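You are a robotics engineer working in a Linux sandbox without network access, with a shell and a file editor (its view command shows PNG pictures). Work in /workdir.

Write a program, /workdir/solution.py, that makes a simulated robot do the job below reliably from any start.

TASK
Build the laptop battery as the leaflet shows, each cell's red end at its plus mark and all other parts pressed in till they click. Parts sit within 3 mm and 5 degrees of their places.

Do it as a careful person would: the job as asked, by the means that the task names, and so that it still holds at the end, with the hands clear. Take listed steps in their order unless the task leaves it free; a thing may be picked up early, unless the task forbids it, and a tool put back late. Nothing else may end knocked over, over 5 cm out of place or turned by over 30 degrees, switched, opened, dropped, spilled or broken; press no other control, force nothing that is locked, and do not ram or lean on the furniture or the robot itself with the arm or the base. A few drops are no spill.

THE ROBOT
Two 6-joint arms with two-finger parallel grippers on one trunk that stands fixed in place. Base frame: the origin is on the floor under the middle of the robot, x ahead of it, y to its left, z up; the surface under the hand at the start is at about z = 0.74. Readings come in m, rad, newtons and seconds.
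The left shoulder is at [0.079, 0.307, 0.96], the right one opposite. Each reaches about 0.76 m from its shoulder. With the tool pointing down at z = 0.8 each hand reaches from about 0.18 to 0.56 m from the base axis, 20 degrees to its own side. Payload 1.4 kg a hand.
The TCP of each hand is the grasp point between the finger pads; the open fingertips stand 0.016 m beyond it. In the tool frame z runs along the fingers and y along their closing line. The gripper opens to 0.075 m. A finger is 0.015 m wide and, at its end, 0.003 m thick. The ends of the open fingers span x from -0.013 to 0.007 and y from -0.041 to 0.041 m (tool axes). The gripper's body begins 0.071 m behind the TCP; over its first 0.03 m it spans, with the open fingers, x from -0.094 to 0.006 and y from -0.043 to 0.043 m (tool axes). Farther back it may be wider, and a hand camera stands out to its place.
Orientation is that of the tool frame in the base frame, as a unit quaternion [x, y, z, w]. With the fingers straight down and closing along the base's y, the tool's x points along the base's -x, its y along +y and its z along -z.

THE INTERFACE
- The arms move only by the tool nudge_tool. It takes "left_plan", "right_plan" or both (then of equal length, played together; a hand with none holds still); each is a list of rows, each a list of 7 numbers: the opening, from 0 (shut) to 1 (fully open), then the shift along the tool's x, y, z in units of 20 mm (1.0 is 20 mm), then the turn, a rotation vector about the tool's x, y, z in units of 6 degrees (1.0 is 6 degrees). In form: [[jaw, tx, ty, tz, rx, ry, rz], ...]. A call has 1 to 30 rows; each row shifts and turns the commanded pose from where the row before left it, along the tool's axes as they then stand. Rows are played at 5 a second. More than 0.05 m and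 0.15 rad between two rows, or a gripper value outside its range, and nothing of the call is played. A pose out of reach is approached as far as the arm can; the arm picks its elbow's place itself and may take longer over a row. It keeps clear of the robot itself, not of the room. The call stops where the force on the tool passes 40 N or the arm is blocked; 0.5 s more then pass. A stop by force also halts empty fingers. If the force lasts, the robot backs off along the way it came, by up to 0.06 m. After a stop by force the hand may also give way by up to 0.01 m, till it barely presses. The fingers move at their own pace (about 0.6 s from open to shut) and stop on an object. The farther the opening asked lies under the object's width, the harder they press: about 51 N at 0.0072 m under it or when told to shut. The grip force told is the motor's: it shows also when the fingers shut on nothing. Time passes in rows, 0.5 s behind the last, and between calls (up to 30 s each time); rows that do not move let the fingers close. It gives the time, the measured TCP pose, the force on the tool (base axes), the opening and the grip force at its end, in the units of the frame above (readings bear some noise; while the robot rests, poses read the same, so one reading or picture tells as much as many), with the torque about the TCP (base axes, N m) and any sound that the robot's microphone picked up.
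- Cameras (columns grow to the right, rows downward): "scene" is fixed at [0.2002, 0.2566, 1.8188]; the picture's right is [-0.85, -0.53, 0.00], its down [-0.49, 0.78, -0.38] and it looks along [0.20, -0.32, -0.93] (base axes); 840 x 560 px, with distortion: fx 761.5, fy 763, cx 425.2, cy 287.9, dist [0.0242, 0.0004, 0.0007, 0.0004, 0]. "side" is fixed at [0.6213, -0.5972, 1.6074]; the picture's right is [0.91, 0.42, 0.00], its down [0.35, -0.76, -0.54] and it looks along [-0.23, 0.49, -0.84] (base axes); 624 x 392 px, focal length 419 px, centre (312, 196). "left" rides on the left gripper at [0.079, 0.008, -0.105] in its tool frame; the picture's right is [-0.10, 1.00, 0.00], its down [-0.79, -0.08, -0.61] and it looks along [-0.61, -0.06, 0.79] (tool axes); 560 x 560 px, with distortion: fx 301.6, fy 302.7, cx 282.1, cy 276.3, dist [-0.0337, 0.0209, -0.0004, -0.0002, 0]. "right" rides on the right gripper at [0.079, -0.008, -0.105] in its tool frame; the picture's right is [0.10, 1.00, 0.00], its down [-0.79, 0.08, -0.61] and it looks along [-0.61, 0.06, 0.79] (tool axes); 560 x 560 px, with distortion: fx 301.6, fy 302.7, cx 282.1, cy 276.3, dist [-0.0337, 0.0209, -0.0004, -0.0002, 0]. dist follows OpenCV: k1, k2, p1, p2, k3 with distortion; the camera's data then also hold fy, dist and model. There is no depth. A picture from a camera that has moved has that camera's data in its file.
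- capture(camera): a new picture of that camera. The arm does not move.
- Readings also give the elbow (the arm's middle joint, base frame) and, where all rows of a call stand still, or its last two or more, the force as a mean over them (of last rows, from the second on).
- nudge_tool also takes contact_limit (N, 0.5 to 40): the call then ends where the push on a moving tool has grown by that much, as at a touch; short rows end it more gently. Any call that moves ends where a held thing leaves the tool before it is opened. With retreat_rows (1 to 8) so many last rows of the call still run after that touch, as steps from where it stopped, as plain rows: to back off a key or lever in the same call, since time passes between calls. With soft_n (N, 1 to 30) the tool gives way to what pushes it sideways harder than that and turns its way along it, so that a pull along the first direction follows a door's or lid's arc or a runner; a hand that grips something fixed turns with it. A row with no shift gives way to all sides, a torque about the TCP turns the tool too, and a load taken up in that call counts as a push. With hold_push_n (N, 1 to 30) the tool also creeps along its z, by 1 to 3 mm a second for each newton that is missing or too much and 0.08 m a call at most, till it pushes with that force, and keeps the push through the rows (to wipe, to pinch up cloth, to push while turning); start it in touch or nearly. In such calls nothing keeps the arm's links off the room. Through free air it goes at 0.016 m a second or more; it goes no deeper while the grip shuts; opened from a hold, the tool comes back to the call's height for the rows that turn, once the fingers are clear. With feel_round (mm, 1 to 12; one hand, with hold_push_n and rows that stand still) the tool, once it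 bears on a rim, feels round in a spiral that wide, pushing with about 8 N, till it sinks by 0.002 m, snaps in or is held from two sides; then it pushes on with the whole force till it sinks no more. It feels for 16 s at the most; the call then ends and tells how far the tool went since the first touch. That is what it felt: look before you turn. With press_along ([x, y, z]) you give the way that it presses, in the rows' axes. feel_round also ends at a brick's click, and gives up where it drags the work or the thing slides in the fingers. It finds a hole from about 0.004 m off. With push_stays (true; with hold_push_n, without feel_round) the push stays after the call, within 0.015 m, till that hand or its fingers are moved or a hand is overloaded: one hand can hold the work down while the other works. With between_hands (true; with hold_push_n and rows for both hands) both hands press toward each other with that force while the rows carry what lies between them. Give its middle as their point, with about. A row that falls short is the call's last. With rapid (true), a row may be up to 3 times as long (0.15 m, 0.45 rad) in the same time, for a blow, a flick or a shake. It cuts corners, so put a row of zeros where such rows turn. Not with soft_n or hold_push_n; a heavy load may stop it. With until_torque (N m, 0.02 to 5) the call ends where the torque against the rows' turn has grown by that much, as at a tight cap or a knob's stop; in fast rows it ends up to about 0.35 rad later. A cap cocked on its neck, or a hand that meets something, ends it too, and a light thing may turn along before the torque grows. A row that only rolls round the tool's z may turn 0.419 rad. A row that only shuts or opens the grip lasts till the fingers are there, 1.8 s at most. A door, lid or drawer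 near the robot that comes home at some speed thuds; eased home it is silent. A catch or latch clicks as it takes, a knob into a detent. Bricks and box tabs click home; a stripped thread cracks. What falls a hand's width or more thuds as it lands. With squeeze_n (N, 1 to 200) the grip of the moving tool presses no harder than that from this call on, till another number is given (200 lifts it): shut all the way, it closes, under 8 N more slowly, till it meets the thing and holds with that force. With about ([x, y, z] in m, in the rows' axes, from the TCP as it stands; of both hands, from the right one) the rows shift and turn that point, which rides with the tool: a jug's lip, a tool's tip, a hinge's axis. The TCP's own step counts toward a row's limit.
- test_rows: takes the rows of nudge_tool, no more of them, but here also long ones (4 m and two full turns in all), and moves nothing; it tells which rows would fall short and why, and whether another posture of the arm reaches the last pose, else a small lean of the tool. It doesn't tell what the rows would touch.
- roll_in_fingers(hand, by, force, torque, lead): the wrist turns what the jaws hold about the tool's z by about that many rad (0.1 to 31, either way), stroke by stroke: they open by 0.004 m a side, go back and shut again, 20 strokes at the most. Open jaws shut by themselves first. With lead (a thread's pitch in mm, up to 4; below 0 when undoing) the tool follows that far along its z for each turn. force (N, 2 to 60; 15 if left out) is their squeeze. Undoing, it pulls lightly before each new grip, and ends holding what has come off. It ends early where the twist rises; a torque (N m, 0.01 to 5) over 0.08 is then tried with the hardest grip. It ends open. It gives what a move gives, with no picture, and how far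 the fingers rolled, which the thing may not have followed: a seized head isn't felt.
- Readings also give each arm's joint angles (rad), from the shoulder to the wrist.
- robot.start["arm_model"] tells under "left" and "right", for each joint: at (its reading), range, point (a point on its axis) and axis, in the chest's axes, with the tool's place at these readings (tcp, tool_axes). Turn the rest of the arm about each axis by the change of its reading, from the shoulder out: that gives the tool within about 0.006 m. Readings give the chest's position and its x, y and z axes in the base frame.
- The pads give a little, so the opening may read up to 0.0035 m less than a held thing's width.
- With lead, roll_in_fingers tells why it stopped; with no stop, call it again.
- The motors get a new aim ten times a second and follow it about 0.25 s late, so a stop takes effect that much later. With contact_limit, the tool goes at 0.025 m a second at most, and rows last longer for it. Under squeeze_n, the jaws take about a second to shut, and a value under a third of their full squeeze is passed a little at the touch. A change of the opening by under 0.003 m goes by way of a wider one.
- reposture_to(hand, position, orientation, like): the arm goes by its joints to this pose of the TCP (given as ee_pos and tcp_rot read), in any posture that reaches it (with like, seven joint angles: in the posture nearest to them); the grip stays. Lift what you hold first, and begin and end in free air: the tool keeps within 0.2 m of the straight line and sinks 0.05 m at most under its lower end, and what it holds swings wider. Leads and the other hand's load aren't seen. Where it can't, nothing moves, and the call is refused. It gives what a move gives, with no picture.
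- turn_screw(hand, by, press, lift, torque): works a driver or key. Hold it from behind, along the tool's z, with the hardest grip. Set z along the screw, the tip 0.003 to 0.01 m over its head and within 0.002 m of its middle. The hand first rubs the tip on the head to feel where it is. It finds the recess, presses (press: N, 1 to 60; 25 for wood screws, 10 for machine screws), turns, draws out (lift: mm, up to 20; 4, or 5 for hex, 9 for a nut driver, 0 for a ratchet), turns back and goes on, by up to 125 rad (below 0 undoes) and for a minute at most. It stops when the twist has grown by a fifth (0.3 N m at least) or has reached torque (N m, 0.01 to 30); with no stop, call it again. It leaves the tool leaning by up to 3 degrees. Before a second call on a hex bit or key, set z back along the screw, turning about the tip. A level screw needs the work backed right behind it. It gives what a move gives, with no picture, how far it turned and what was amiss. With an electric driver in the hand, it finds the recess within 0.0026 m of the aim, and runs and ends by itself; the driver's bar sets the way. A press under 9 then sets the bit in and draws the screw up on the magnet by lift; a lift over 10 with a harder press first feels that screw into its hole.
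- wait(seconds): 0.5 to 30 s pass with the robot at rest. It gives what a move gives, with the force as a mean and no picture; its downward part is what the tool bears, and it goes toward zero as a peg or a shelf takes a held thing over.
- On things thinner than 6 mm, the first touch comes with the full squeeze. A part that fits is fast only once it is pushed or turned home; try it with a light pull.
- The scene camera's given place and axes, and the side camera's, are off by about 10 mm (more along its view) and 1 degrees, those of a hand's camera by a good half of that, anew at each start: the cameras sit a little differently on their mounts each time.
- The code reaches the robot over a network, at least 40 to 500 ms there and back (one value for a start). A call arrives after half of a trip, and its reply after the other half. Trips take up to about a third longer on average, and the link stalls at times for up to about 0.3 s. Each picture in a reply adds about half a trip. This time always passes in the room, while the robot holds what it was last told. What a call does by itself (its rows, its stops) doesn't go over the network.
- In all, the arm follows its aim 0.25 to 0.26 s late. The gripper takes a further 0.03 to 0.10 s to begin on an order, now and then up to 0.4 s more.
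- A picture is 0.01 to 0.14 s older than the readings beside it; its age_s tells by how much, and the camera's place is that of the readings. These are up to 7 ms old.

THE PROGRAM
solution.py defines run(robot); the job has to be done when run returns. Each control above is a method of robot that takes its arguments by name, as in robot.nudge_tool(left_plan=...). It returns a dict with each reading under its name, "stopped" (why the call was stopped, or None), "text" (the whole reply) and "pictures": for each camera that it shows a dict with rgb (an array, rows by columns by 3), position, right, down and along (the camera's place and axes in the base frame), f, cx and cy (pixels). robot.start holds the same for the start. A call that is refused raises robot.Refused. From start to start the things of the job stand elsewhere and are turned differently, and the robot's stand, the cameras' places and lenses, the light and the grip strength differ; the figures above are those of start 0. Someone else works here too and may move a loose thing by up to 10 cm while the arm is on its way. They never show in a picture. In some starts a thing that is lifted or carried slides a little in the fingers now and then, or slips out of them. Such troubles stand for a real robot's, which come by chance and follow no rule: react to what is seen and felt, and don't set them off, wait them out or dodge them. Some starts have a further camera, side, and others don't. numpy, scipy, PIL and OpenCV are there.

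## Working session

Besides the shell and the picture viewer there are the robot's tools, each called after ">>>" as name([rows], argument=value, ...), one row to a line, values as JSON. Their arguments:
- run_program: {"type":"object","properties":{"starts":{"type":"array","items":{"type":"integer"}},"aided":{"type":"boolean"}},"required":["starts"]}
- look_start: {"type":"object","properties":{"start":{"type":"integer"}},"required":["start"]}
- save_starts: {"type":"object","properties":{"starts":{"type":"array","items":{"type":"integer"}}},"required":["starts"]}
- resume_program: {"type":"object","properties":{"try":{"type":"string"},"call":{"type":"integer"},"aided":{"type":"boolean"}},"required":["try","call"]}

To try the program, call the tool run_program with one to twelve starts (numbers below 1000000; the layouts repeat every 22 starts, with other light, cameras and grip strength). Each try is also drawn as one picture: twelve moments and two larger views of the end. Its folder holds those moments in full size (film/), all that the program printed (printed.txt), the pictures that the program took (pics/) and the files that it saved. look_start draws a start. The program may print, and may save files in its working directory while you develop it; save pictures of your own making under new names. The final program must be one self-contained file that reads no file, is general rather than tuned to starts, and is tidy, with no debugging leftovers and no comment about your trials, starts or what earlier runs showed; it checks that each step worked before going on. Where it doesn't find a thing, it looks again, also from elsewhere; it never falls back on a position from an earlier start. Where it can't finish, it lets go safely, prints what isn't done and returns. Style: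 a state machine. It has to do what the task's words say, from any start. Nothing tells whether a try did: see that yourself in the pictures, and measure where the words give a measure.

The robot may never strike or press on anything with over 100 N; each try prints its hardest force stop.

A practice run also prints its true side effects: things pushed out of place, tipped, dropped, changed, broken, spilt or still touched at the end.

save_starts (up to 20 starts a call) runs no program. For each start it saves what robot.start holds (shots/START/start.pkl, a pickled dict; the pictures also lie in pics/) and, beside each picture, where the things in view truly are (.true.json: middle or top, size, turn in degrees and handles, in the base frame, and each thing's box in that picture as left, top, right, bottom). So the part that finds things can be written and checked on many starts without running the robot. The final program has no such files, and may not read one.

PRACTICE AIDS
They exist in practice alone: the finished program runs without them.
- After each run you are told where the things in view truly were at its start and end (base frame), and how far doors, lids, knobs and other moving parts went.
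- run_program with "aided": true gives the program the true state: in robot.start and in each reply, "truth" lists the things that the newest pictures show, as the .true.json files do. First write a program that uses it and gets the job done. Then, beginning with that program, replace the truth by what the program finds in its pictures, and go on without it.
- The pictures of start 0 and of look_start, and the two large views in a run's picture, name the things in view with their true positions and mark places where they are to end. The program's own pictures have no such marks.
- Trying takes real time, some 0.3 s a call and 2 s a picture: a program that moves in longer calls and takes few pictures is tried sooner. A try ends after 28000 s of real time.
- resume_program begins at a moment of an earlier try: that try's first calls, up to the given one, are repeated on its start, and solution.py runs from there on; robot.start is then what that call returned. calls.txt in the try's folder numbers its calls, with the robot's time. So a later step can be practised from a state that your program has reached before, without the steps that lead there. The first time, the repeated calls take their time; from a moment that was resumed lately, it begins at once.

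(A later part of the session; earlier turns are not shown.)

```bash
cd /workdir && cat src/k_plan.py src/e_parts.py
```

```text
# ---------------------------------------------------------------- planning (costs are in points; 30 is a detour)

DETOUR = 30.0


def finger_points(opening):
    """Points on the fingers (tool frame), for one opening or a stack of them."""
    z, share, side, outer = choices(np.array([16, 12, 6, -1, -10, -22, -38, -50, -62]) * MM, np.linspace(0, 1, 4), (-1, 1), (0, 1))
    thick, back = finger_section(z)
    y = side * (np.asarray(opening)[..., None] / 2 + outer * thick)
    return np.stack(np.broadcast_arrays(back + share * (FINGER_FRONT - back), y, z), -1)


def fingertip(R):
    """The lowest point of the shut fingertips (tool frame), for one orientation or a stack of them."""
    x = 1.5 * MM - 5.4 * MM * np.clip(R[..., 2, 0] / 0.2, -1, 1)
    return np.stack([x, 0 * x, 0 * x + TIP], -1)


def bulk_points():
    """Points on the gripper's body and its camera (tool frame)."""
    slabs = [choices(np.linspace(-0.094, 0.006, 6), np.linspace(-half, half, count), [z])
             for half, count, z in ((0.045, 5, -0.071), (0.08, 8, -0.1), (0.05, 4, -0.16))]
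    slabs += [choices([x], (-0.03, 0.0, 0.03), [z]) for x, z in ((0.062, -0.118), (0.079, -0.105), (0.094, -0.094), (0.108, -0.115))]
    return np.vstack([np.stack(slab, -1) for slab in slabs])


BULK = bulk_points()


def backed(T, distance):
    """Tool poses, drawn back along the fingers."""
    return shifted(T, -distance * T[..., :3, 2])


def reach_cost(arm, poses, others):
    """The cost of working between two poses: joints near their limits, the beam in the way or the view, a straight elbow."""
    room = np.minimum(arm.room(poses, HULL_AND_SIGHT), arm.room(others))
    bend = np.minimum(arm.bend(poses), arm.bend(others))
    cost = 60 * np.maximum(0.2 - room, 0) + 8 * np.maximum(0.9 - bend, 0) + 110 * np.clip(0.6 - bend, 0, 0.3)
    return np.where(room > 0.03, cost, np.inf)


def table_cost(heights):
    """The cost of sets of points (the last axis) on the gripper's body coming near the table."""
    lowest = heights.min(-1) - TABLE_Z
    return np.maximum(0.012 - lowest, 0) * 500 + np.maximum(0.003 - lowest, 0) * 15000


class Surroundings:
    """What the hand may run into: the table's maps, posed shapes, and whatever made it fail at some poses before."""

    def __init__(self, table, bodies, failures):
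        self.table, self.bodies, self.failures = table, bodies, failures

    def crowding(self, P, margin, radius=0.0):
        """The cost of sets of balls (the last axis but one) coming within the margin of the bodies."""
        cost, low, high = np.zeros(P.shape[:-2]), P.reshape(-1, 3).min(0), P.reshape(-1, 3).max(0)
        near = P[..., 2] < TABLE_Z + 0.04 + margin + radius
        for shape, T in self.bodies:
            corners = apply(T, shape.corners)
            if (corners.max(0) > low - margin - radius).all() and (corners.min(0) < high + margin + radius).all():
                away = np.full(near.shape, np.inf)
                away[near] = shape.distance(apply(inv(T), P[near])) - radius
                away = away.min(-1)
                cost += 8 * np.clip(1 - away / margin, 0, 1) + 12 * np.clip(-away / MM, 0, 5)
        return cost

    def cost(self, poses, points, margin):
        """The cost of the hand, with these further points, standing at each of the poses."""
        fingers, body = placed(poses, points), placed(poses, BULK)
        P = np.concatenate([fingers, body], -2)
        near_beam = np.maximum(0.02 - beam_gap(fingers), 0)
        height, cost = P[..., 2] - TABLE_Z, 400 * near_beam + 20000 * np.maximum(near_beam - 0.014, 0)
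        cost += table_cost(body[..., 2] - self.table.RACK * self.table.at(self.table.racks, body))
        for heights, weight in ((self.table.heights, 1000), (self.table.near_heights, 300)):
            top = self.table.at(heights, P)
            cost += weight * np.clip(np.where(top > 0, top + 0.005 - height, 0).max(-1), 0, 0.04)
        for T in self.failures:
            cost += 12 * np.exp(-((poses - T) ** 2 / [0.3, 0.3, 0.3, 0.08 ** 2]).sum((-1, -2)))
        return cost + self.crowding(fingers, margin) + self.crowding(body, 3 * MM, 7 * MM)


class Part:
    """A loose part; whether it may not stand level, whether it may be something else, and how often it would not lift."""

    def __init__(self, kind, T, askew=False, doubtful=False):
        self.kind, self.pose, self.askew, self.doubtful, self.snags = kind, T, askew, doubtful, 0


class Grips:
    """The ways to grip a part: the tool's pose in the part's frame before (pick) and after (hold) the fingers shut.

    Some turn a toppled part by a quarter toward upright (stands); by the others it can only be moved as it lies.
    Those that lean far scoop up a thin part at the end of the arm's reach."""

    PITCHES, SCOOPS = np.r_[np.arange(-54, 55, 6), -51, 51], (-51, -46, -41, 41, 46, 51)

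    def __init__(self, kind, P):
        rows, upright, height = [], P[2, 2] > 0.8, kind.size[abs(P[2, :3]).argmax()]
        level = np.argsort(abs(P[2, :3]))[:2]
        for axis, run in zip(level, kind.size[level[::-1]]):
            if kind.size[axis] < 0.07:
                skews = np.array([0, -5, 5, -10, 10, -18, 18, -25, 25][:9 if run > kind.size[axis] else 3])
                alongs = np.array([0, -0.5, 0.5, -1, 1]) * (run / 2 - 0.012) if run > 0.035 else [0] if upright else [-run / 6, run / 6]
                rows.append(np.stack(choices([axis], [run], (0, 180), self.PITCHES, alongs, skews, (0, -5, 5), (12, 6)), 1))
                if upright and kind.size[axis] < 0.008:
                    rows.append(np.stack(choices([axis], [run], (0, 180), self.PITCHES[3:16], alongs[:3], skews[:5], self.SCOOPS, [14]), 1))
        axis, run, flip, pitch, along, skew, lean, slack = np.vstack(rows).T
        self.axis = axis = axis.astype(int)
        self.width = kind.size[axis]
        self.opening = np.minimum(self.width / np.cos(skew * DEGREE) + 0.025 * abs(np.tan(skew * DEGREE)) + slack * MM, FULL_OPENING)
        heading = np.degrees(np.arctan2(P[1, axis], P[0, axis])) - 90 + flip
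        scoop = abs(lean) > 5
        self.fit_to_seat = upright & ~scoop & (axis == 1) & (abs(pitch) <= 30) & (abs(skew) <= 10) & (abs(along) < 0.06)
        lift = np.maximum(kind.lift, height / 3 * ((abs(pitch) > 45) | (P[2, 3] - height / 2 > TABLE_Z + 7 * MM)))
        lift = np.minimum(lift, np.select([self.fit_to_seat, scoop, (abs(P[2, 2]) < 0.8) & (height < 0.01), abs(pitch) > 45],
                                          [1, 2 * MM, 0.5 * MM, 0.45 * height], height / 4))
        middle = P[:3, 3] + along[:, None] * P[:3, level.sum() - axis].T

        def tool(skew, lean):
            R = pointing(heading + skew, pitch, lean)
            lowest = placed(pose(R), finger_points(self.opening)[:, :16])[..., 2].min(1)
            place = middle - R @ [1 * MM, 0, 13 * MM]
            place[:, 2] = middle[:, 2] - height / 2 + lift - lowest
            return inv(P) @ pose(R, place)

        self.pick, self.hold = tool(skew, lean), tool(0 * skew, 0 * lean)
        self.cost = (0.25 * abs(pitch) + 0.02 * np.maximum(abs(pitch) - 30, 0) ** 2 + abs(skew) * (0.3 + 6 * run) + 0.8 * abs(lean) + 55 * scoop
                     + 40 * abs(along) / run + 1.2 * np.maximum(12 - (self.opening - self.width) / MM, 0) + 5 * (axis != 1))
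        self.rests, self.stands = np.tile(levelled(P[:3, :3]), (len(axis), 1, 1)), np.full(len(axis), upright)
        if not upright:
            self.add_turning(kind, kind.rests[1:] if P[2, 2] < -0.8 else kind.rests[:1])

    def add_turning(self, kind, rests):
        """Find the grips by which the part can be put down in one of these ways, and add what that costs."""
        least = np.full(len(self.cost), DETOUR)
        for rest in rests:
            poses = shifted(pose(rest) @ self.hold, UP * (TABLE_Z + abs(rest[2]) @ kind.size / 2))
            tips = placed(poses, finger_points(self.width)[:, :16])[..., 2].min(1) - TABLE_Z
            cost = table_cost(placed(poses, BULK)[..., 2]) + 5000 * np.maximum(MM - tips, 0)
            better = (self.axis == kind.long) & (cost < least)
            self.rests[better], self.stands[better], least[better] = rest, True, cost[better]
        self.cost += np.where(self.stands, least, 2 * DETOUR)


def seating_costs(arm, seat, tray, holds, around=None):
    """For each hold and each way into the seat, what it costs; with around, the neighbours count too."""
    kind = seat.kind
    poses = shifted(tray @ seat.ways @ holds[:, None], UP * kind.drop)
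    cost = seat.costs + reach_cost(arm, poses, shifted(poses, UP * (kind.rim + 0.02)))
    cost += 10 * np.maximum(0.9 - arm.bend(poses), 0) + 0.3 * np.degrees(np.arccos(np.clip(-holds[:, None, 2, 2], -1, 1)))
    return cost + (around.cost(poses, finger_points(kind.size[1] + kind.slack), 1.5 * MM) if around else 0)


class Pick:
    """The cheapest way for an arm to take a part to a seat, at once (direct) or by way of a free spot."""

    def __init__(self, arm, part, seat, tray, around, bound):
        self.arm, self.part, self.cost = arm, part, bound
        grips = Grips(part.kind, part.pose)
        poses = part.pose @ grips.pick
        own = grips.cost + reach_cost(arm, poses, backed(poses, 0.05))
        least = np.full(len(own), DETOUR)
        k = grips.fit_to_seat & (own < bound)
        least[k] = np.minimum(seating_costs(arm, seat, tray, grips.hold[k]).min(1), DETOUR)
        for k in np.array_split(np.argsort(own + least), len(least) // 120):
            if (own + least)[k[0]] >= self.cost:
                break
            seating = np.where(least[k] < DETOUR, seating_costs(arm, seat, tray, grips.hold[k], around).min(1), np.inf)
            risk = around.cost(poses[k], finger_points(grips.opening[k]), 4 * MM)
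            cost = own[k] + np.where(part.doubtful & (risk > 20), np.inf, risk) + np.minimum(seating, DETOUR)
            if cost.min() < self.cost:
                best, self.cost, self.direct = k[cost.argmin()], cost.min(), seating[cost.argmin()] < DETOUR
                self.grip, self.opening, self.axis = grips.pick[best], grips.opening[best], grips.axis[best]
                self.width, self.rest = part.kind.size[self.axis], np.eye(3) if part.pose[2, 2] > 0.8 else grips.rests[best]
                self.blind = abs(part.pose[2, 2]) < 0.8 and (poses[best, :3, :3] @ arm.mount[:3, 2])[2] > -0.35


def free_spot(pick, hold, seat, arms, tray, around):
    """Where to put a held part so that one of the arms can take it to its seat, or stand it up, from there."""
    arm, kind, table = pick.arm, seat.kind, around.table
    x, y, yaw = choices(np.arange(-0.18, 0.2, 0.02), np.arange(-0.24, 0.25, 0.04), np.arange(0, 360, 30))
    spots = tray @ pose(Rotation.from_euler("z", yaw[:, None], degrees=True).as_matrix() @ pick.rest, np.c_[x, y, 0 * x])
    spots[:, 2, 3] = TABLE_Z + abs(pick.rest[2]) @ kind.size / 2
    body = np.stack(choices(*(np.linspace(-size / 2, size / 2, 2 + int(size / 0.012)) for size in kind.size)), -1)
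    bare = table.mat & ~table.grown(table.racks | table.jig, 0.02) & ~table.grown(table.clutter, 0.012)
    cost = reach_cost(arm, spots @ hold, shifted(spots @ hold, UP * 0.03)) + 20 * np.hypot(x, y) + 60 * np.maximum(0.3 - spots[:, 0, 3], 0)
    k = np.isfinite(cost) & table.at(bare, placed(spots, body)).all(1)
    if not k.any():
        return None
    spots, cost = spots[k], cost[k] + 3 * around.crowding(placed(spots[k], body), 0.03)
    grips, onward, next_grips = Grips(kind, pose(pick.rest, UP * TABLE_Z)), np.full(len(spots), 3 * DETOUR), 0 * spots + hold
    upright = pick.rest[2, 2] > 0.9
    k = np.nonzero((grips.fit_to_seat if upright else grips.stands) & (abs(grips.pick - grips.hold).max((1, 2)) < 1e-6))[0]
    for other in arms if len(k) else ():
        after = grips.cost[k] + 4 * (other is not arm) + (seating_costs(other, seat, tray, grips.hold[k], around).min(1) if upright else 0)
        for grip, price in zip(grips.pick[k][np.argsort(after)[:24]], np.sort(after)):
            price = price + reach_cost(other, spots @ grip, backed(spots @ grip, 0.05))
            next_grips[price < onward], onward = grip, np.minimum(onward, price)
    k = np.argsort(cost + onward)[:400]
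    cost = cost[k] + onward[k] + sum(around.cost(spots[k] @ T, finger_points(pick.width + 0.012), 6 * MM) for T in (hold, next_grips[k]))
    return spots[k[cost.argmin()]]


# ---------------------------------------------------------------- the kit

def tray_solids():
    """The tray. Origin: between the cell rows on its floor; x toward the channel, plus marks toward -y."""
    solids = [("tray", -22.75, 32.8, -135, 135, -3.65, -0.05),
              ("rim", -22.75, -20.5, -112.1, 112.1, 0, 8.15), ("rim", 30.5, 32.8, -112.1, 112.1, 0, 8.15),
              ("rim", 20.5, 22.6, -109.85, 109.85, 0, 8.15)]
    for y in (-71, 0, 71):
        solids += [("rim", -1.36, 1.36, y - 32.3, y + 32.3, 0, 8.05)]
        for x in (-11, 11):
            solids += [("plus", x - 6.25, x + 6.25, y - 22.4, y - 18.8, -0.05, 0),
                       ("plus", x - 1.8, x + 1.8, y - 26.85, y - 14.35, -0.05, 0),
                       ("minus", x - 1.8, x + 1.8, y + 15.55, y + 25.65, -0.05, 0)]
    return solids + [("rim", -20.5, 30.5, s * 109.85, s * 112.1, 0, 8.15) for s in (-1, 1)]


def jig_solids():
    """The jig, in the frame of a tray that lies midway between its stops."""
    solids = [("jig", -33.55, 43.55, -145.9, 145.9, -4.0, -3.65),
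              ("jig", -29.3, -25.2, -60.8, 60.8, -3.65, 0.6), ("jig", 35.2, 39.3, -60.8, 60.8, -3.65, 0.6)]
    return solids + [("jig", -7.5, 17.5, s * 137.25, s * 141.7, -3.65, 0.6) for s in (-1, 1)]


def block_shape(size, colour, marks=None):
    """A block about its middle, less its rounded edges; marks: colour, count, pitch, length, width on top, height."""
    x, y, z = (np.array(size) - 0.7) / 2
    solids = [(colour, -x, x, -y, y, -z, z)]
    if marks:
        ink, count, pitch, length, width, height = marks
        for at in (np.arange(count) - (count - 1) / 2) * pitch:
            solids += [(ink, at - length / 2, at + length / 2, -y - 0.2, y + 0.2, -height / 2, height / 2)]
            if width:
                solids += [(ink, at - length / 2, at + length / 2, -width / 2, width / 2, z + 0.1, z + 0.2)]
    return Shape(solids, spacing=1.0)


def cell_shape():
    """A cell about its middle, its red end toward +x."""
    return Shape([("green", -32.2, 23.6, -9, 9, -9, 9), ("red", 23.6, 32.2, -9.1, 9.1, -9.1, 9.1)], round_=True)


def lid_shape():
    """The lid about the middle of its height; its windows lie on the side of +y."""
    top, skirt = 7.25, -4.4
    solids = [("lid", -112.2, 112.2, -27.8, 27.8, skirt, top), ("label", -54.8, 54.8, -20.8, 9.3, top, top + 0.05),
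              ("hole", -12.5, 24.7, 17.7, 24.2, top, top + 0.05), ("hole", 40.0, 63.4, 18.7, 23.2, top, top + 0.05)]
    for s in (-1, 1):
        solids += [("lid", s * 112.2, s * 114.3, -9.8, 9.8, -top, -0.3)]
        solids += [("lid", s * 69.4, s * 89.3, u * 27.8, u * 29.8, -top, -0.3) for u in (-1, 1)]
    return Shape(solids, spacing=2.0)


class Kind:
    """A sort of part. Its frame: origin in the middle, x along its length, z up when it is fitted.

    In mm: lift is how far over its underside the fingertips grip it, rim how far over its seat it may catch,
    drop how far over its seat it is let go, and slack how far the fingers then open. Pale parts resemble the racks."""

    def __init__(self, name, size, shape, lift=9.5, rim=8.15, drop=1.5, slack=6.0, pale=False):
        self.name, self.size, self.directed = name, np.array(size) * MM, isinstance(shape, Shape)
        self.shape = shape if self.directed else block_shape(size, *shape)
        self.lift, self.rim, self.drop, self.slack, self.pale = lift * MM, rim * MM, drop * MM, slack * MM, pale
        self.long = self.size[:2].argmax()
        self.rests = [rot(np.eye(3)[self.long] * turn * DEGREE) for turn in ((0,) if self.directed else (0, 90, -90))]


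class Seat:
    """A part's place in the tray (mm, degrees), the ways in which it may go in, and what each costs."""

    def __init__(self, kind, x, y, yaw, floor=0.0):
        self.kind, self.pose = kind, pose(rot_z(yaw * DEGREE), np.array([x, y, floor]) * MM + UP * kind.size[2] / 2)
        flip, roll = choices((0, 180)[:2 - kind.directed], (0, -7, 7, -14, 14) if kind is CELL else (0, -3, 3))
        self.ways = self.pose @ pose(Rotation.from_euler("ZX", np.c_[flip, roll], degrees=True).as_matrix())
        self.costs = abs(roll) * (0.6 if kind is CELL else 5.0)
        self.ways[:, :2, 3] += MM * np.array({LID: (1.2, 0.1), CELL: (0, 1.8)}.get(kind, 0))

    def distance(self, other):
        """The gap between two seats' parts."""
        reach = sum(abs(seat.pose[:2, :3]) @ seat.kind.size / 2 for seat in (self, other))
        return (abs(self.pose - other.pose)[:2, 3] - reach).max()


TRAY, JIG = Shape(tray_solids(), spacing=2.0), Shape(jig_solids(), spacing=2.0)
TRAY_IN_JIG = Shape(tray_solids() + jig_solids(), spacing=2.0)
PLATE = Kind("contact plate", (40, 5, 18), ("orange", ("steel", 1, 0, 33.5, 0, 9)))
BOARD = Kind("protection board", (80, 7, 16), ("board", ("chip", 4, 17.25, 10.8, 4.8, 5.6)))
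CONNECTOR = Kind("connector block", (38, 7, 18), ("white", ("gold", 8, 4.4, 1.3, 4.5, 6)), pale=True)
GAUGE = Kind("charge gauge", (26, 7, 17), ("blue", ("lamp", 5, 4.6, 2.2, 4.9, 6)))
SENSOR = Kind("heat sensor", (16, 7, 17), ("yellow", ("chip", 1, 0, 4.8, 4.8, 5.6)))
CELL = Kind("cell", (65, 18, 18), cell_shape(), lift=3, rim=18, drop=21.5)
LID = Kind("lid", (224.4, 55.6, 14.5), lid_shape(), lift=3, rim=9, drop=11, slack=12)
TAB = Kind("locking tab", (14, 30, 16), ("red",), rim=4.5, drop=0)
PAD = Kind("grey pad", (20, 11.2, 8), ("grey",), lift=4, rim=3.5, drop=0, pale=True)

LEAFLET = ([Seat(PLATE, 0, y, 0) for y in (-106.5, -35.5, 35.5, 106.5)]
           + [Seat(kind, 26.5, y, 90) for kind, y in ((BOARD, 63.7), (CONNECTOR, -5.95), (GAUGE, -51.6), (SENSOR, -89.4))]
           + [Seat(CELL, x, y, -90) for y in (-71, 0, 71) for x in (11, -11)]
           + [Seat(LID, 5, 0, -90, floor=6.7)]
           + [Seat(TAB, 5, y, 90) for y in (-125, 125)]
           + [Seat(PAD, -0.75, y, 90, floor=22.3) for y in (-91.2, 91.2)])
```

```bash
cd /workdir && cat src/f_see.py src/f_table.py; cat t49.py; cat wrap.py
```

```text
# ---------------------------------------------------------------- finding things

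TABLE_Z = 0.74
TRAY_FLOOR = 9.4 * MM
AREA = (0.10, 0.86, -0.62, 0.62)


def area_grid(cell):
    xs, ys = np.arange(AREA[0], AREA[1], cell), np.arange(AREA[2], AREA[3], cell)
    return np.stack(np.meshgrid(xs, ys, indexing="ij"), -1)


def from_above(view, grid, z, image=None):
    """The picture laid on the level z, and where it shows that level."""
    C = apply(inv(view.T), np.concatenate([grid, np.full(grid.shape[:-1] + (1,), z)], -1))
    uv = view.pixels(C).astype(np.float32)
    ok = (C[..., 2] > 0.03) & (abs(C[..., :2]).max(-1) < 1.1 * C[..., 2]) & view.clear(uv)
    return cv2.remap(view.tone if image is None else image, uv[..., 0], uv[..., 1], cv2.INTER_LINEAR), ok


def find_tray(view, tilt):
    """The tray's likeliest pose in a picture whose camera may be tilted by some degrees; the share of edges that match."""
    cell, z = 2.5 * MM, TABLE_Z + TRAY_FLOOR
    grid = area_grid(cell)
    top, ok = from_above(view, grid, z, cv2.GaussianBlur(view.tone, (0, 0), 0.8))
    top[~ok] = np.sqrt(COLOURS["mat"])
    span = np.arange(-62, 63) * cell
    eye = np.array([0.0, 0.0, 5.0])
    spots = np.stack(np.meshgrid(span, span, [0.0], indexing="ij"), -1).reshape(-1, 3)
    depth, solid, _ = TRAY_IN_JIG.cast(eye, spots - eye)
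    drawn = np.sqrt(np.where(np.isfinite(depth)[:, None], TRAY_IN_JIG.colours[solid], COLOURS["mat"])).astype(np.float32)
    drawn = cv2.GaussianBlur(drawn.reshape(125, 125, 3), (0, 0), 0.8)
    inner = (abs(spots - (0.005, 0, 0)) <= (0.046, 0.154, 1)).all(1).reshape(125, 125).astype(np.float32)

    def contrast(image):
        return image - cv2.GaussianBlur(image, (0, 0), 5)

    top, drawn = contrast(top), contrast(drawn) * inner[..., None]
    energy, scored = (top ** 2).sum(2), []
    for degrees in range(0, 180, 4):
        turn = cv2.getRotationMatrix2D((62, 62), degrees, 1)
        pattern, window = cv2.warpAffine(drawn, turn, (125, 125)), cv2.warpAffine(inner, turn, (125, 125))
        score = cv2.matchTemplate(top, pattern, cv2.TM_CCORR) / np.sqrt(cv2.matchTemplate(energy, window, cv2.TM_CCORR) + 500)
        i, j = np.unravel_index(score.argmax(), score.shape)
        scored.append((score[i, j], degrees, grid[i + 62, j + 62]))
    peaks, fits = [], []
    for _, degrees, at in sorted(scored, key=lambda s: -s[0]):
        if len(peaks) < 3 and all(np.linalg.norm(at - other) > 0.03 for other in peaks):
            peaks.append(at)
            for flip in (0, math.pi):
                R = rot_z(math.radians(degrees) + flip)
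                T = pose(R, np.r_[at, z] + (R[:, 0] * -0.01 if flip else 0))
                for reaches in ([8, 6], [6, 3, 2]):
                    T = fit_motion(view, [(TRAY_IN_JIG, T)], [], T, doubt(8, 8, 8, tilt, tilt, 3), reaches)[0] @ T
                share = fit_motion(view, [(TRAY_IN_JIG, T)], [], T, doubt(1, 1, 1, 0.2, 0.2, 0.2), [2])[1]
                fits.append((share * min(1.0, 1.5 * view.clear(view.project(apply(T, TRAY.points))).mean()), T))
    share, T = max(fits, key=lambda f: f[0])
    return T, share


def colour_balance(view, jig):
    """The factors that bring the mat round the jig to its usual colour."""
    x, y = choices(np.arange(-0.065, 0.08, 0.005), np.arange(-0.17, 0.171, 0.005))
    ring = np.c_[x, y, 0 * x - TRAY_FLOOR][abs(x - 0.005) > 0.05]
    uv = view.project(apply(jig, ring))
    u, v = np.round(uv[view.clear(uv)]).astype(int).T
    return COLOURS["mat"] / (np.median(view.tone[v, u], 0) ** 2 - 4) if len(u) > 30 else np.full(3, np.nan)


def likeness(tone, colour, leeway=0.2):
    """How well tones go with a colour in light that may be stronger or weaker, from 0 to 1."""
    ratio = np.log((tone * tone + 10) / (np.asarray(colour, np.float32) + 14))
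    bright = ratio.mean(-1)
    return np.exp(-0.5 * (((ratio - bright[..., None]) ** 2).sum(-1) / leeway ** 2 + (bright / 0.35) ** 2))


def plain_ground(view):
    """The pixels that show the mat or the bare table beside it."""
    if view.plain is None:
        soft = cv2.GaussianBlur(view.tone, (0, 0), 1.3)
        slope = np.linalg.norm(np.dstack([cv2.Sobel(soft, -1, 1, 0), cv2.Sobel(soft, -1, 0, 1)]), axis=2) / 8
        smooth = cv2.erode(np.uint8((slope < 0.2) & ~view.hidden), np.ones((3, 3), np.uint8))
        _, label, stats, _ = cv2.connectedComponentsWithStats(smooth, connectivity=4)
        mat = likeness(soft, COLOURS["mat"], 0.1) > 0.25
        beside = cv2.dilate(cv2.erode(np.uint8(mat), np.ones((7, 7), np.uint8)), np.ones((25, 25), np.uint8)) > 0
        ground = np.zeros(label.shape, np.uint8)
        for k in np.nonzero(stats[1:, cv2.CC_STAT_AREA] > 400)[0] + 1:
            patch = label == k
            colour = np.median(view.tone[patch], 0) ** 2
            pale, warm = colour.min() > 0.65 * colour.max() and colour.mean() > 130, colour[0] > 1.08 * colour[2]
            if mat[patch].mean() > 0.5 or pale and ((beside & patch).sum() > 60 or warm) and patch.sum() > 1000:
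                ground[patch] = 1
        view.plain = cv2.dilate(ground, np.ones((7, 7), np.uint8))
    return view.plain


def vantage_worth(view, P):
    """How steeply and from how near a view looks at points."""
    ray = view.T[:3, 3] - P
    return ray[..., 2] ** 6 / (ray * ray).sum(-1) ** 4


def mosaic(views, images, grid, z):
    """Grey images of the views, laid together on the level z."""
    total, weights, P = 0, 1e-6, np.dstack([grid, np.full(grid.shape[:2], z)])
    for view, image in zip(views, images):
        top, ok = from_above(view, grid, z, image)
        weight = ok * vantage_worth(view, P)
        total, weights = total + top * weight, weights + weight
    return (total / weights).astype(np.float32)


def agreement(view, shape, T, others=()):
    """How well a shape at T explains the colours inside its outline, and how sharp that outline is on all sides."""
    uv = view.project(apply(T, shape.corners))
    low, high = uv.min(0) - 6, uv.max(0) + 6
    step = max(1.0, (high - low).max() / 120)
    uv = np.stack(np.meshgrid(*[np.arange(a, b, step) for a, b in zip(low, high)]), -1).astype(np.float32)
    sights = view.sights(uv.reshape(-1, 2))
    depth, face, colour = (a.reshape(uv.shape[:2] + a.shape[1:]) for a in cast(view, [(shape, T)], sights))
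    clear = view.clear(uv) & (depth <= cast(view, list(others), sights)[0].reshape(depth.shape))
    body = cv2.GaussianBlur(np.float32(face >= 0), (0, 0), 1.2)
    shown, rim = clear & (face >= 0), clear & (abs(body - 0.5) < 0.2)
    if min(shown.sum(), rim.sum()) < 10:
        return 0.0

    def tones(at):
        return cv2.remap(view.tone, *at.astype(np.float32).T[:, :, None], cv2.INTER_LINEAR)[:, 0]

    outward = -unit(np.stack(np.gradient(body)[::-1], -1)[rim] + 1e-9)
    profile = np.array([tones(uv[rim] + k * outward) for k in range(-3, 4)])
    drawn = np.where((face >= 0)[..., None], np.sqrt(colour + 4), np.median(profile[-1], 0)).astype(np.float32)
    shiny = shown & shape.shiny[face // 6]
    if shiny.any():
        drawn[shiny] = np.maximum(0.7 * drawn[shiny], tones(uv[shiny]).min(1, keepdims=True))
    drawn, seen = cv2.GaussianBlur(drawn, (0, 0), 0.9 / step)[shown], tones(uv[shown])
    miss = seen - drawn * np.clip((seen * drawn).sum() / (drawn ** 2).sum(), 0.78, 1.18)
    miss = np.linalg.norm(miss - 0.5 * miss.mean(1, keepdims=True), axis=1).mean()
    sharp = np.minimum(np.linalg.norm(profile[3:] - profile[:-3], axis=2).max(0) / 1.2, 1)
    along = unit(np.diff(view.project(apply(T, [(-MM, 0, 0), (MM, 0, 0)])), axis=0)[0])
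    sector = np.round(np.angle((outward @ [1, 1j]) / complex(*along)) / (math.pi / 2)) % 4
    closed = sorted(np.median(sharp[sector == k]) if (sector == k).sum() > 2 else 0.7 for k in range(4))
    return float(np.mean(closed[:2]) * closed[0] ** 0.3 * math.exp(-0.5 * (miss / 1.4) ** 2))


def likely_spots(shape, rest, views, count, allowed):
    """Poses on the table at which something of the shape's size and colour stands out."""
    length, width, height = abs(rest) @ shape.size
    cell = max(2 * MM, width / 12)
    grid, images = area_grid(cell), []
    for view in views:
        image, tone = np.zeros(view.tone.shape[:2], np.float32), view.tone[plain_ground(view) == 0]
        like = np.maximum(*(likeness(tone, shape.colours[0] * shade) for shade in (1, SIDE_SHADE)))
        image[plain_ground(view) == 0] = like * (1 - likeness(tone, COLOURS["mat"], 0.07))
        images.append(image)
    top = mosaic(views, images, grid, TABLE_Z + 0.7 * height)
    span = np.arange(-round(0.6 * length / cell) - 8, round(0.6 * length / cell) + 9) * cell
    yaws, scores = np.arange(0, 180, 180 / max(8, length / 0.004)) * DEGREE, []
    for yaw in yaws:
        local = np.stack(np.meshgrid(span, span, indexing="ij"), -1) @ rot_z(yaw)[:2, :2]
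        beyond = abs(local) - (length / 2, max(width / 2, 5 * MM))
        masks = [np.clip(0.5 - beyond.max(2) / cell, 0, 1)]
        masks += [(abs(beyond[..., k] - 10 * MM) < 4 * MM) & (beyond[..., 1 - k] < MM) & (s * local[..., k] > 0)
                  for k in (0, 1) for s in (-1, 1)]
        inside, *sides = (cv2.filter2D(top, -1, mask / mask.sum()) for mask in masks)
        scores.append(inside - 0.6 * np.max(sides, 0) - 0.6 * np.mean(sides, 0))
    scores, spots = np.array(scores).reshape(len(yaws), -1), []
    places = grid.reshape(-1, 2)
    best = scores.max(0) * allowed(places)
    while len(spots) < count and best.max() > 0.05:
        k = best.argmax()
        R = rot_z(yaws[scores[:, k].argmax()])
        spots.append(pose(R @ rest, (*places[k], TABLE_Z + height / 2)))
        best[(abs((places - places[k]) @ R[:2, :2]) < (0.7 * length, 0.6 * width + 6 * MM)).all(1)] = 0
    return spots


def match_part(view, kind, T, reach, turns, others=()):
    """The pose within reach of T, turned by one of some angles, whose drawing explains most of what other bodies do not."""
    middle = view.project(T[:3, 3])
    pixel = gap(view.T, T)[0] / view.focal[0]
    step = max(1.0, kind.size[0] / 50 / pixel)
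    half, slack = int(0.6 * np.linalg.norm(kind.size) / pixel / step) + 2, int(reach / pixel / step) + 1
    span = np.arange(-half - slack, half + slack + 1) * step
    uv = (middle + np.stack(np.meshgrid(span, span), -1)).astype(np.float32)
    seen, ground = (cv2.remap(image, uv[..., 0], uv[..., 1], cv2.INTER_LINEAR) for image in (view.tone, view.ground))
    if others:
        _, face, colour = cast(view, others, view.sights(uv.reshape(-1, 2)))
        ground = cv2.GaussianBlur(np.float32(np.where(face[:, None] < 0, ground.reshape(-1, 3), np.sqrt(colour + 4))).reshape(seen.shape), (3, 3), 0.8)
    clear = np.float32(view.clear(uv))
    standing = clear * np.minimum(((seen - ground) ** 2).sum(2), 16)
    layers = clear[..., None] * np.dstack([(seen * seen).sum(2), -2 * seen, clear])
    sights, best = view.sights(uv[slack:-slack, slack:-slack].reshape(-1, 2)), (-np.inf, T)
    for turn in turns:
        U = pose(rot_z(turn * DEGREE) @ T[:3, :3], T[:3, 3])
        _, face, colour = cast(view, [(kind.shape, U)], sights)
        body = np.float32(face >= 0).reshape(2 * half + 1, -1)
        drawn = cv2.GaussianBlur(np.float32(np.sqrt(colour + 4)).reshape(*body.shape, 3) * body[..., None], (3, 3), 0.8)
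        drawn *= (body / (cv2.GaussianBlur(body, (3, 3), 0.8) + 1e-6))[..., None]
        pattern = np.dstack([body, drawn, (drawn * drawn).sum(2)])
        pattern[kind.shape.shiny[face // 6].reshape(body.shape)] *= 0.25
        miss = sum(cv2.matchTemplate(layers[..., k], pattern[..., k], cv2.TM_CCORR) for k in range(5))
        score = (cv2.matchTemplate(standing, body, cv2.TM_CCORR) - 0.5 * miss) / max(body.sum(), 1)
        row, column = np.unravel_index(score.argmax(), score.shape)
        if score.max() > best[0]:
            best = score.max(), pose(U[:3, :3], view.on_plane(uv[half + row, half + column], T[2, 3]))
    return best[1]


def fit_part(view, kind, T, others=()):
    """How sure it is that a picture shows a part near T, and its pose."""
    M, share, _ = fit_motion(view, [(kind.shape, T)], list(others), pose(None, T[:3, 3]), doubt(3, 3, 1, 1, 1, 6), [6, 3, 2])
    return share * agreement(view, kind.shape, M @ T, others), M @ T


def best_views(views, shape, T):
    """The views that show a shape at T well, the best first."""
    showing = [(vantage_worth(view, T[:3, 3]) * view.clear(view.project(apply(T, shape.points[::4]))).mean() ** 6, view)
               for view in views]
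    return [view for worth, view in sorted(showing, key=lambda s: -s[0]) if worth > 0.15]


def find_parts(kind, views, count, allowed, rest=np.eye(3)):
    """Where parts of a kind seem to lie, each with how sure that is, the surest first."""
    turns = np.arange(0, 180, 15) if kind.size[0] < 0.035 else np.array([-6, 0, 6])
    turns, rough, found = np.r_[turns, turns + 180] if kind.directed else turns, [], []
    for T in likely_spots(kind.shape, rest, views, count + int(0.5 / kind.size[0]), allowed):
        for view in best_views(views, kind.shape, T)[:2]:
            rough.append((*fit_part(view, kind, match_part(view, kind, T, 8 * MM, turns)), view))
            if rough[-1][0] > 0.5:
                break
    for sure, T, first in sorted(rough, key=lambda fit: -fit[0])[:count + 6]:
        if allowed(T[:2, 3]) and all(gap(T, other)[0] > 12 * MM for _, other in found):
            more = [fit_part(view, kind, match_part(view, kind, T, 5 * MM, [0]))[0]
                    for view in best_views(views, kind.shape, T)[:4] if view is not first]
            found.append((np.mean(sorted([sure] + more)[-3:]), pose(rot_z(yaw_of(T @ pose(rest.T))) @ rest, T[:3, 3])))
    return sorted(found, key=lambda f: -f[0])


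def fit_in_space(views, kind, T, others):
    """How sure some pictures make it that a part is near T, at whatever height and tilt, and its pose."""
    known = np.linalg.inv(doubt(4, 4, 4, 10, 10, 8))
    for reaches in ([6, 3], [3, 2]):
        for view in views:
            M, _, information = fit_motion(view, [(kind.shape, T)], others, pose(None, T[:3, 3]), np.linalg.inv(known), reaches)
            T, known = M @ T, known + 0.1 * information
    if kind.shape.round:
        T = T @ pose(rot((-math.atan2(T[2, 1], T[2, 2]), 0, 0)))
    shares = [fit_motion(view, [(kind.shape, T)], others, T, doubt(0.3, 0.3, 0.3, 0.3, 0.3, 0.3), [2])[1] for view in views]
    return np.mean([share * agreement(view, kind.shape, T, others) for share, view in zip(shares, views)]), T


def find_stray(kind, views, tray, bodies):
    """How sure the views make it that a part lies anyhow on the bodies of a tray, and its pose."""
    turns, rough, fits = np.arange(0, 360 if kind.directed else 180, 4 if kind is LID else 12), [], []
    for rest in kind.rests:
        for y in np.arange(-0.125, 0.13, 0.05):
            T = tray @ pose(rest, (0.005, y, 0.02))
            for view in best_views(views, kind.shape, T)[:2]:
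                rough.append((*fit_part(view, kind, match_part(view, kind, T, 0.035, turns, bodies)), view))
    for _, T, view in sorted(rough, key=lambda fit: -fit[0])[:6]:
        for height in np.arange(0.004, 0.033, 0.007):
            U = pose(T[:3, :3], view.on_plane(view.project(T[:3, 3]), tray[2, 3] + height))
            showing = [view] + [other for other in best_views(views, kind.shape, U) if other is not view]
            fits += [fit_in_space(showing, kind, U, bodies)] if len(showing) > 1 else []
    spine, margin = np.outer(np.linspace(-0.35, 0.35, 7), kind.size * [1, 0, 0]), max(kind.size.min() / 2 - 3 * MM, 2 * MM)
    for shape, U in bodies:
        fits = [(sure, T) for sure, T in fits if shape is not kind.shape or shape.distance(apply(inv(U) @ T, spine)).min() > margin]
    return max(fits, key=lambda fit: fit[0], default=(0.0, None))


def covered(parts, places, margin):
    """Which places on the table lie under one of the parts, or within the margin of it."""
    hits = [(abs((places - part.pose[:2, 3]) @ part.pose[:2, :3]) < part.kind.size / 2 + margin).all(-1) for part in parts]
    return np.any(hits, 0) if hits else np.zeros(places.shape[:-1], bool)


class Table:
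    """Maps of what stays put: the mat, the low racks on it, and how high other things may stand."""

    CELL, RACK = 4 * MM, 4 * MM

    def __init__(self, views, jig):
        self.grid = area_grid(self.CELL)
        self.in_jig = apply(inv(jig), np.dstack([self.grid, 0 * self.grid[..., 0]]))[..., :2]
        colours = [likeness(cv2.blur(view.tone, (3, 3)), COLOURS["mat"], 0.1) for view in views]
        bare = self.opened(mosaic(views, colours, self.grid, TABLE_Z) > 0.25, 0.03)
        label = cv2.connectedComponents(np.uint8(self.grown(bare, 0.05)))[1]
        extent = self.in_jig[bare & (label == np.bincount(label[bare]).argmax())]
        self.mat = ((self.in_jig >= extent.min(0)) & (self.in_jig <= extent.max(0))).all(2)
        self.jig = (abs(self.in_jig - (0.005, 0)) < (0.041, 0.148)).all(2)
        self.beyond = self.in_jig[..., 0] < extent[:, 0].min() - 0.025
        self.grounds = []
        for view in views:
            pixels = np.stack(np.meshgrid(np.arange(2, view.width, 4), np.arange(2, view.height, 4)), -1)
            floor = apply(inv(jig), view.on_plane(pixels, TABLE_Z))[..., 0] < extent[:, 0].min() - 0.015
            self.grounds.append(plain_ground(view) | cv2.resize(np.uint8(floor), (view.width, view.height)))
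        self.bulky = self.jig | self.grown(self.opened(self.blocked(views, 0.0), 0.04), 0.004)
        pale = [np.float32((colour < 0.25) & (view.tone.min(2) > 9.5)) for view, colour in zip(views, colours)]
        pale = mosaic(views, pale, self.grid, TABLE_Z) > 0.5
        self.racks = self.opened(~self.grown(~self.grown(pale & self.mat & ~self.jig, 0.012), 0.012), 0.036)
        self.clutter, self.heights, self.near_heights = self.bulky, np.zeros(self.mat.shape), np.zeros(self.mat.shape)

    def disc(self, radius):
        return cv2.getStructuringElement(cv2.MORPH_ELLIPSE, (2 * round(radius / self.CELL) + 1,) * 2)

    def grown(self, image, radius):
        return cv2.dilate(np.float32(image), self.disc(radius)).astype(image.dtype)

    def opened(self, mask, width):
        return cv2.morphologyEx(np.uint8(mask), cv2.MORPH_OPEN, self.disc(width / 2)) > 0

    def at(self, image, P):
        index = np.round((np.asarray(P)[..., :2] - self.grid[0, 0]) / self.CELL).astype(int)
        return image[np.clip(index[..., 0], 0, image.shape[0] - 1), np.clip(index[..., 1], 0, image.shape[1] - 1)]

    def blocked(self, views, height):
        """Where no view sees through to plain ground at that height."""
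        free, seen = False, False
        for view, ground in zip(views, self.grounds):
            top, ok = from_above(view, self.grid, TABLE_Z + height, ground)
            free, seen = free | ok & (top > 0), seen | ok
        return seen & ~free

    def carve(self, views, bodies):
        """Work out the heights of all things but these bodies."""
        for view, ground in zip(views, self.grounds):
            for shape, T in bodies:
                corners = apply(T, shape.corners + np.sign(shape.corners - shape.corners.mean(0)) * 5 * MM)
                if (apply(inv(view.T), corners)[:, 2] > 0.05).all():
                    cv2.fillConvexPoly(ground, cv2.convexHull(np.int32(view.project(corners))), 1)
        self.clutter = self.blocked(views, 0.0)
        solid = self.opened(self.clutter & ~self.mat, 0.01)
        self.racks &= ~self.opened(self.clutter, 0.036)
        for height in np.arange(0.005, 0.16, 0.01):
            solid &= self.blocked(views, height)
            self.heights[solid] = height + 0.005
        self.heights, self.near_heights = self.grown(self.heights, 0.006), self.grown(self.heights, 0.018)
        self.grounds = None

    def resting(self, kind, T):
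        """T, at the height at which a part lies there."""
        along = apply(T, np.linspace(-0.4, 0.4, 5)[:, None] * [kind.size[0], 0, 0])
        raised = 0 if kind is LID else self.RACK * min(1.0, self.at(self.racks, along).mean() / 0.6)
        return pose(T[:3, :3], (*T[:2, 3], TABLE_Z + raised + abs(T[2, :3]) @ kind.size / 2))
"t49.py run jobcall pic..: locate hypotheses offline"
exec(open('wrap.py').read())
run=sys.argv[1]
for n in map(int,sys.argv[2:]):
    J=loadjob(sorted(glob.glob('runs/%s/j/%04d_grip*'%(run,n)))[0]); R={i:r for i,r in enumerate(records(run)) if i==n}
    class Rb:
        def capture(s,camera): return R[n][2]
    J.arm.robot=Rb(); v=J.arm.look(); k=J.pick.part.kind; others=J.bodies(J.pick.part); out=[]
    for rest in k.rests:
        U=J.table.resting(k,J.mark.pose@pose(rest)); s,T=fit_part(v,k,match_part(v,k,U,0.015,np.arange(-24,25,8)),others); out.append('%.2f(z%.0f)'%(s,T[2,2]))
    print(run,n,k.name,*out)
exec(open('/workdir/dev.py').read())
import os,traceback
STOP=eval(open('/workdir/opts.txt').read())
class Stop(Exception): pass
class P(pickle.Pickler):
    def persistent_id(s,o):
        if isinstance(o,Rec): return 'robot'
        if isinstance(o,Kind): return ('k',ALLK.index(o))
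        if isinstance(o,Seat): return ('s',LEAFLET.index(o))
class U(pickle.Unpickler):
    def persistent_load(s,i): return s.robot if i=='robot' else ALLK[i[1]] if i[0]=='k' else LEAFLET[i[1]]
def loadjob(path,robot=None):
    import gzip
    u=U(gzip.open(path,'rb')); u.robot=robot; job=u.load()
    job.bias=getattr(job,'bias',0)
    if not hasattr(job,'ear'):
        job.ear=Ear(); job.ear.snaps=sum(x.kind is not CELL for x in job.fitted); job.pops=0; job.table.clutter=job.table.mat&False
        for a in job.arms: a.ear=job.ear; a.kin.straight=a.kin.low[2]-0.12; a.kin.low[2]+=0.07
        for p in job.loose:
            if p.kind is TAB: p.pose=p.pose@pose(rot_z(np.pi/2))
    for p in job.loose+([job.pick.part] if job.pick else []): p.doubtful=getattr(p,'doubtful',False); p.snags=getattr(p,'snags',0)
    if job.pick and not hasattr(job.pick,'rest'): job.pick.rest=np.eye(3)
    if job.pick and not hasattr(job.pick,'axis'): job.pick.axis=int(abs(job.pick.part.kind.size-job.pick.width).argmin())
    if STOP.get('table'):
        job.table,loose=pickle.load(open(STOP['table'],'rb')); job.loose=[Part(ALLK[k],T) for k,T in loose if ALLK[k] in [x.kind for x in job.seats]]
    return job
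def run(robot):
    import gzip
    robot=Rec(robot); log=open('log.txt','w'); t0=time.time(); S=type('S',(),{})(); S.view=None; S.heard=0; os.makedirs('o',exist_ok=True); os.makedirs('j',exist_ok=True)
    state='survey'
    if STOP.get('resume'):
        run_,n=STOP['resume']; f=sorted(glob.glob('/workdir/runs/%s*/j/%04d_*.pkl'%(run_,n)))[0]; job=loadjob(f,robot); state=f.split('/')[-1][5:-4]; robot.n=n
    else: job=Job(robot)
    def fmt(w):
        if isinstance(w,np.ndarray): return '['+' '.join('%.*f'%(1 if abs(w).max()>1.2 else 3,x) for x in w.ravel())+']'
        return '%.3g'%w if isinstance(w,(float,np.floating)) else str(w)
    def say(*words,view=None,shown=None,goal=None,job=None,pick=0,views=None,trouble=None,J=job):
        if isinstance(trouble,ValueError): traceback.print_exc(file=log); print('VALUEERROR')
        words=list(words); A=J.arm
        if view is not None:
            S.view=view
            if J.table is None: return
            words.append('pic%d'%robot.n)
            if STOP.get('truth') and J.seats:
                k=J.seats[0].kind; c=A.pose[:2,3]
                words+=[(t['centre'],t['yaw'],t['tilt']) for t in robot.last.get('truth',[]) if k.name.split()[-1] in t['name'] and np.linalg.norm(np.array(t['centre'][:2])-c)<0.05]
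        if shown is not None:
            im=overlay(S.view,shown+J.bodies(J.pick and J.pick.part),2); cv2.imwrite('o/%04d.jpg'%robot.n,im[100:900,160:960,::-1],[1,85])
        if goal is not None and J.hold is not None: words+=[mmdeg(inv(goal)@J.held_pose()),'F',A.force]
        if job is not None:
            words+=['call',robot.n,'real%.0f cpu%.0f'%(time.time()-t0,time.process_time()),len(J.fitted),J.seats[0].kind.name if J.seats else '']
            if words[1] in ('search_tray','choose','carry','set_down','search','check','press','insert','grip'):
                with gzip.open('j/%04d_%s.pkl'%(robot.n,words[1]),'wb',1) as f: P(f).dump(J)
            if len(J.fitted)>=STOP.get('n',99) or time.time()-t0>STOP.get('time',1e9): raise Stop
        if pick:
            T=pick.part.pose@pick.grip; z=T[:3,2]; words+=[pick.arm.hand,pick.cost,'direct' if pick.direct else 'STAGED',pick.part.pose[:3,3],'yaw %.0f'%np.degrees(yaw_of(pick.part.pose)),'tilt %.0f'%np.degrees(np.arccos(min(1,-z[2]))),'toolyaw %.0f'%(np.degrees(np.arctan2(T[1,1],T[0,1]))-90),'open %.1f w %.1f'%(pick.opening*1e3,pick.width*1e3),'along %.0f'%(apply(pick.grip,[.001,0,.013])[0]*1e3)]
        if views is not None:
            vs=[]
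            for v in views:
                import copy; v=copy.copy(v); v.tone=v.tone.astype(np.float16); vs.append(v)
            if STOP.get('views'): pickle.dump(dict(views=vs,jig=J.jig.pose),open('survey.pkl','wb'))
        if robot.sounds: words+=['HEARD']+robot.sounds; robot.sounds=[]
        print(*map(fmt,words),file=log,flush=True)
    prog.say=say
    todo=list(STOP.get('drop',[])); real=Job.carry
    def carry(self):
        name=self.seats[0].kind.name[:4]
        if len(self.fitted) in todo: name=len(self.fitted)
        if name not in todo: return real(self)
        todo.remove(name); A=self.arm
        if STOP.get('over')==2:
            rg=np.random.default_rng(robot.n); seat=self.seats[0]; c=seating_costs(A,seat,self.tray.pose,self.hold[None],self.around())[0]; W=self.tray.pose@seat.ways[c.argmin()]
            for _ in range(30):
                G=pose(rot_z(rg.normal()*0.35)@W[:3,:3],apply(self.tray.pose,(rg.uniform(-.018,.028),np.clip(seat.pose[1,3]+rg.normal()*0.04,-.1,.1),0.045)))@self.hold
                if A.room(G)>0.05: break
            self.travel(G)
        elif STOP.get('over'): self.travel(shifted(self.tray.pose@self.seats[0].pose@self.hold,UP*0.03))
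        else: A.line(shifted(A.pose,-0.015*UP)@pose(rot([0.6,0,0])))
        A.set_opening(0.045); self.rise(0.03); A.set_opening(0); raise Jolt('SABOTAGE')
    Job.carry=carry
    try: job.run(getattr(job,state))
    except Stop: print('dev stop')
    except Exception: traceback.print_exc(file=log); print(traceback.format_exc()[-300:])
    print('fitted',len(job.fitted),'calls',robot.n,'real %.0f'%(time.time()-t0))
```

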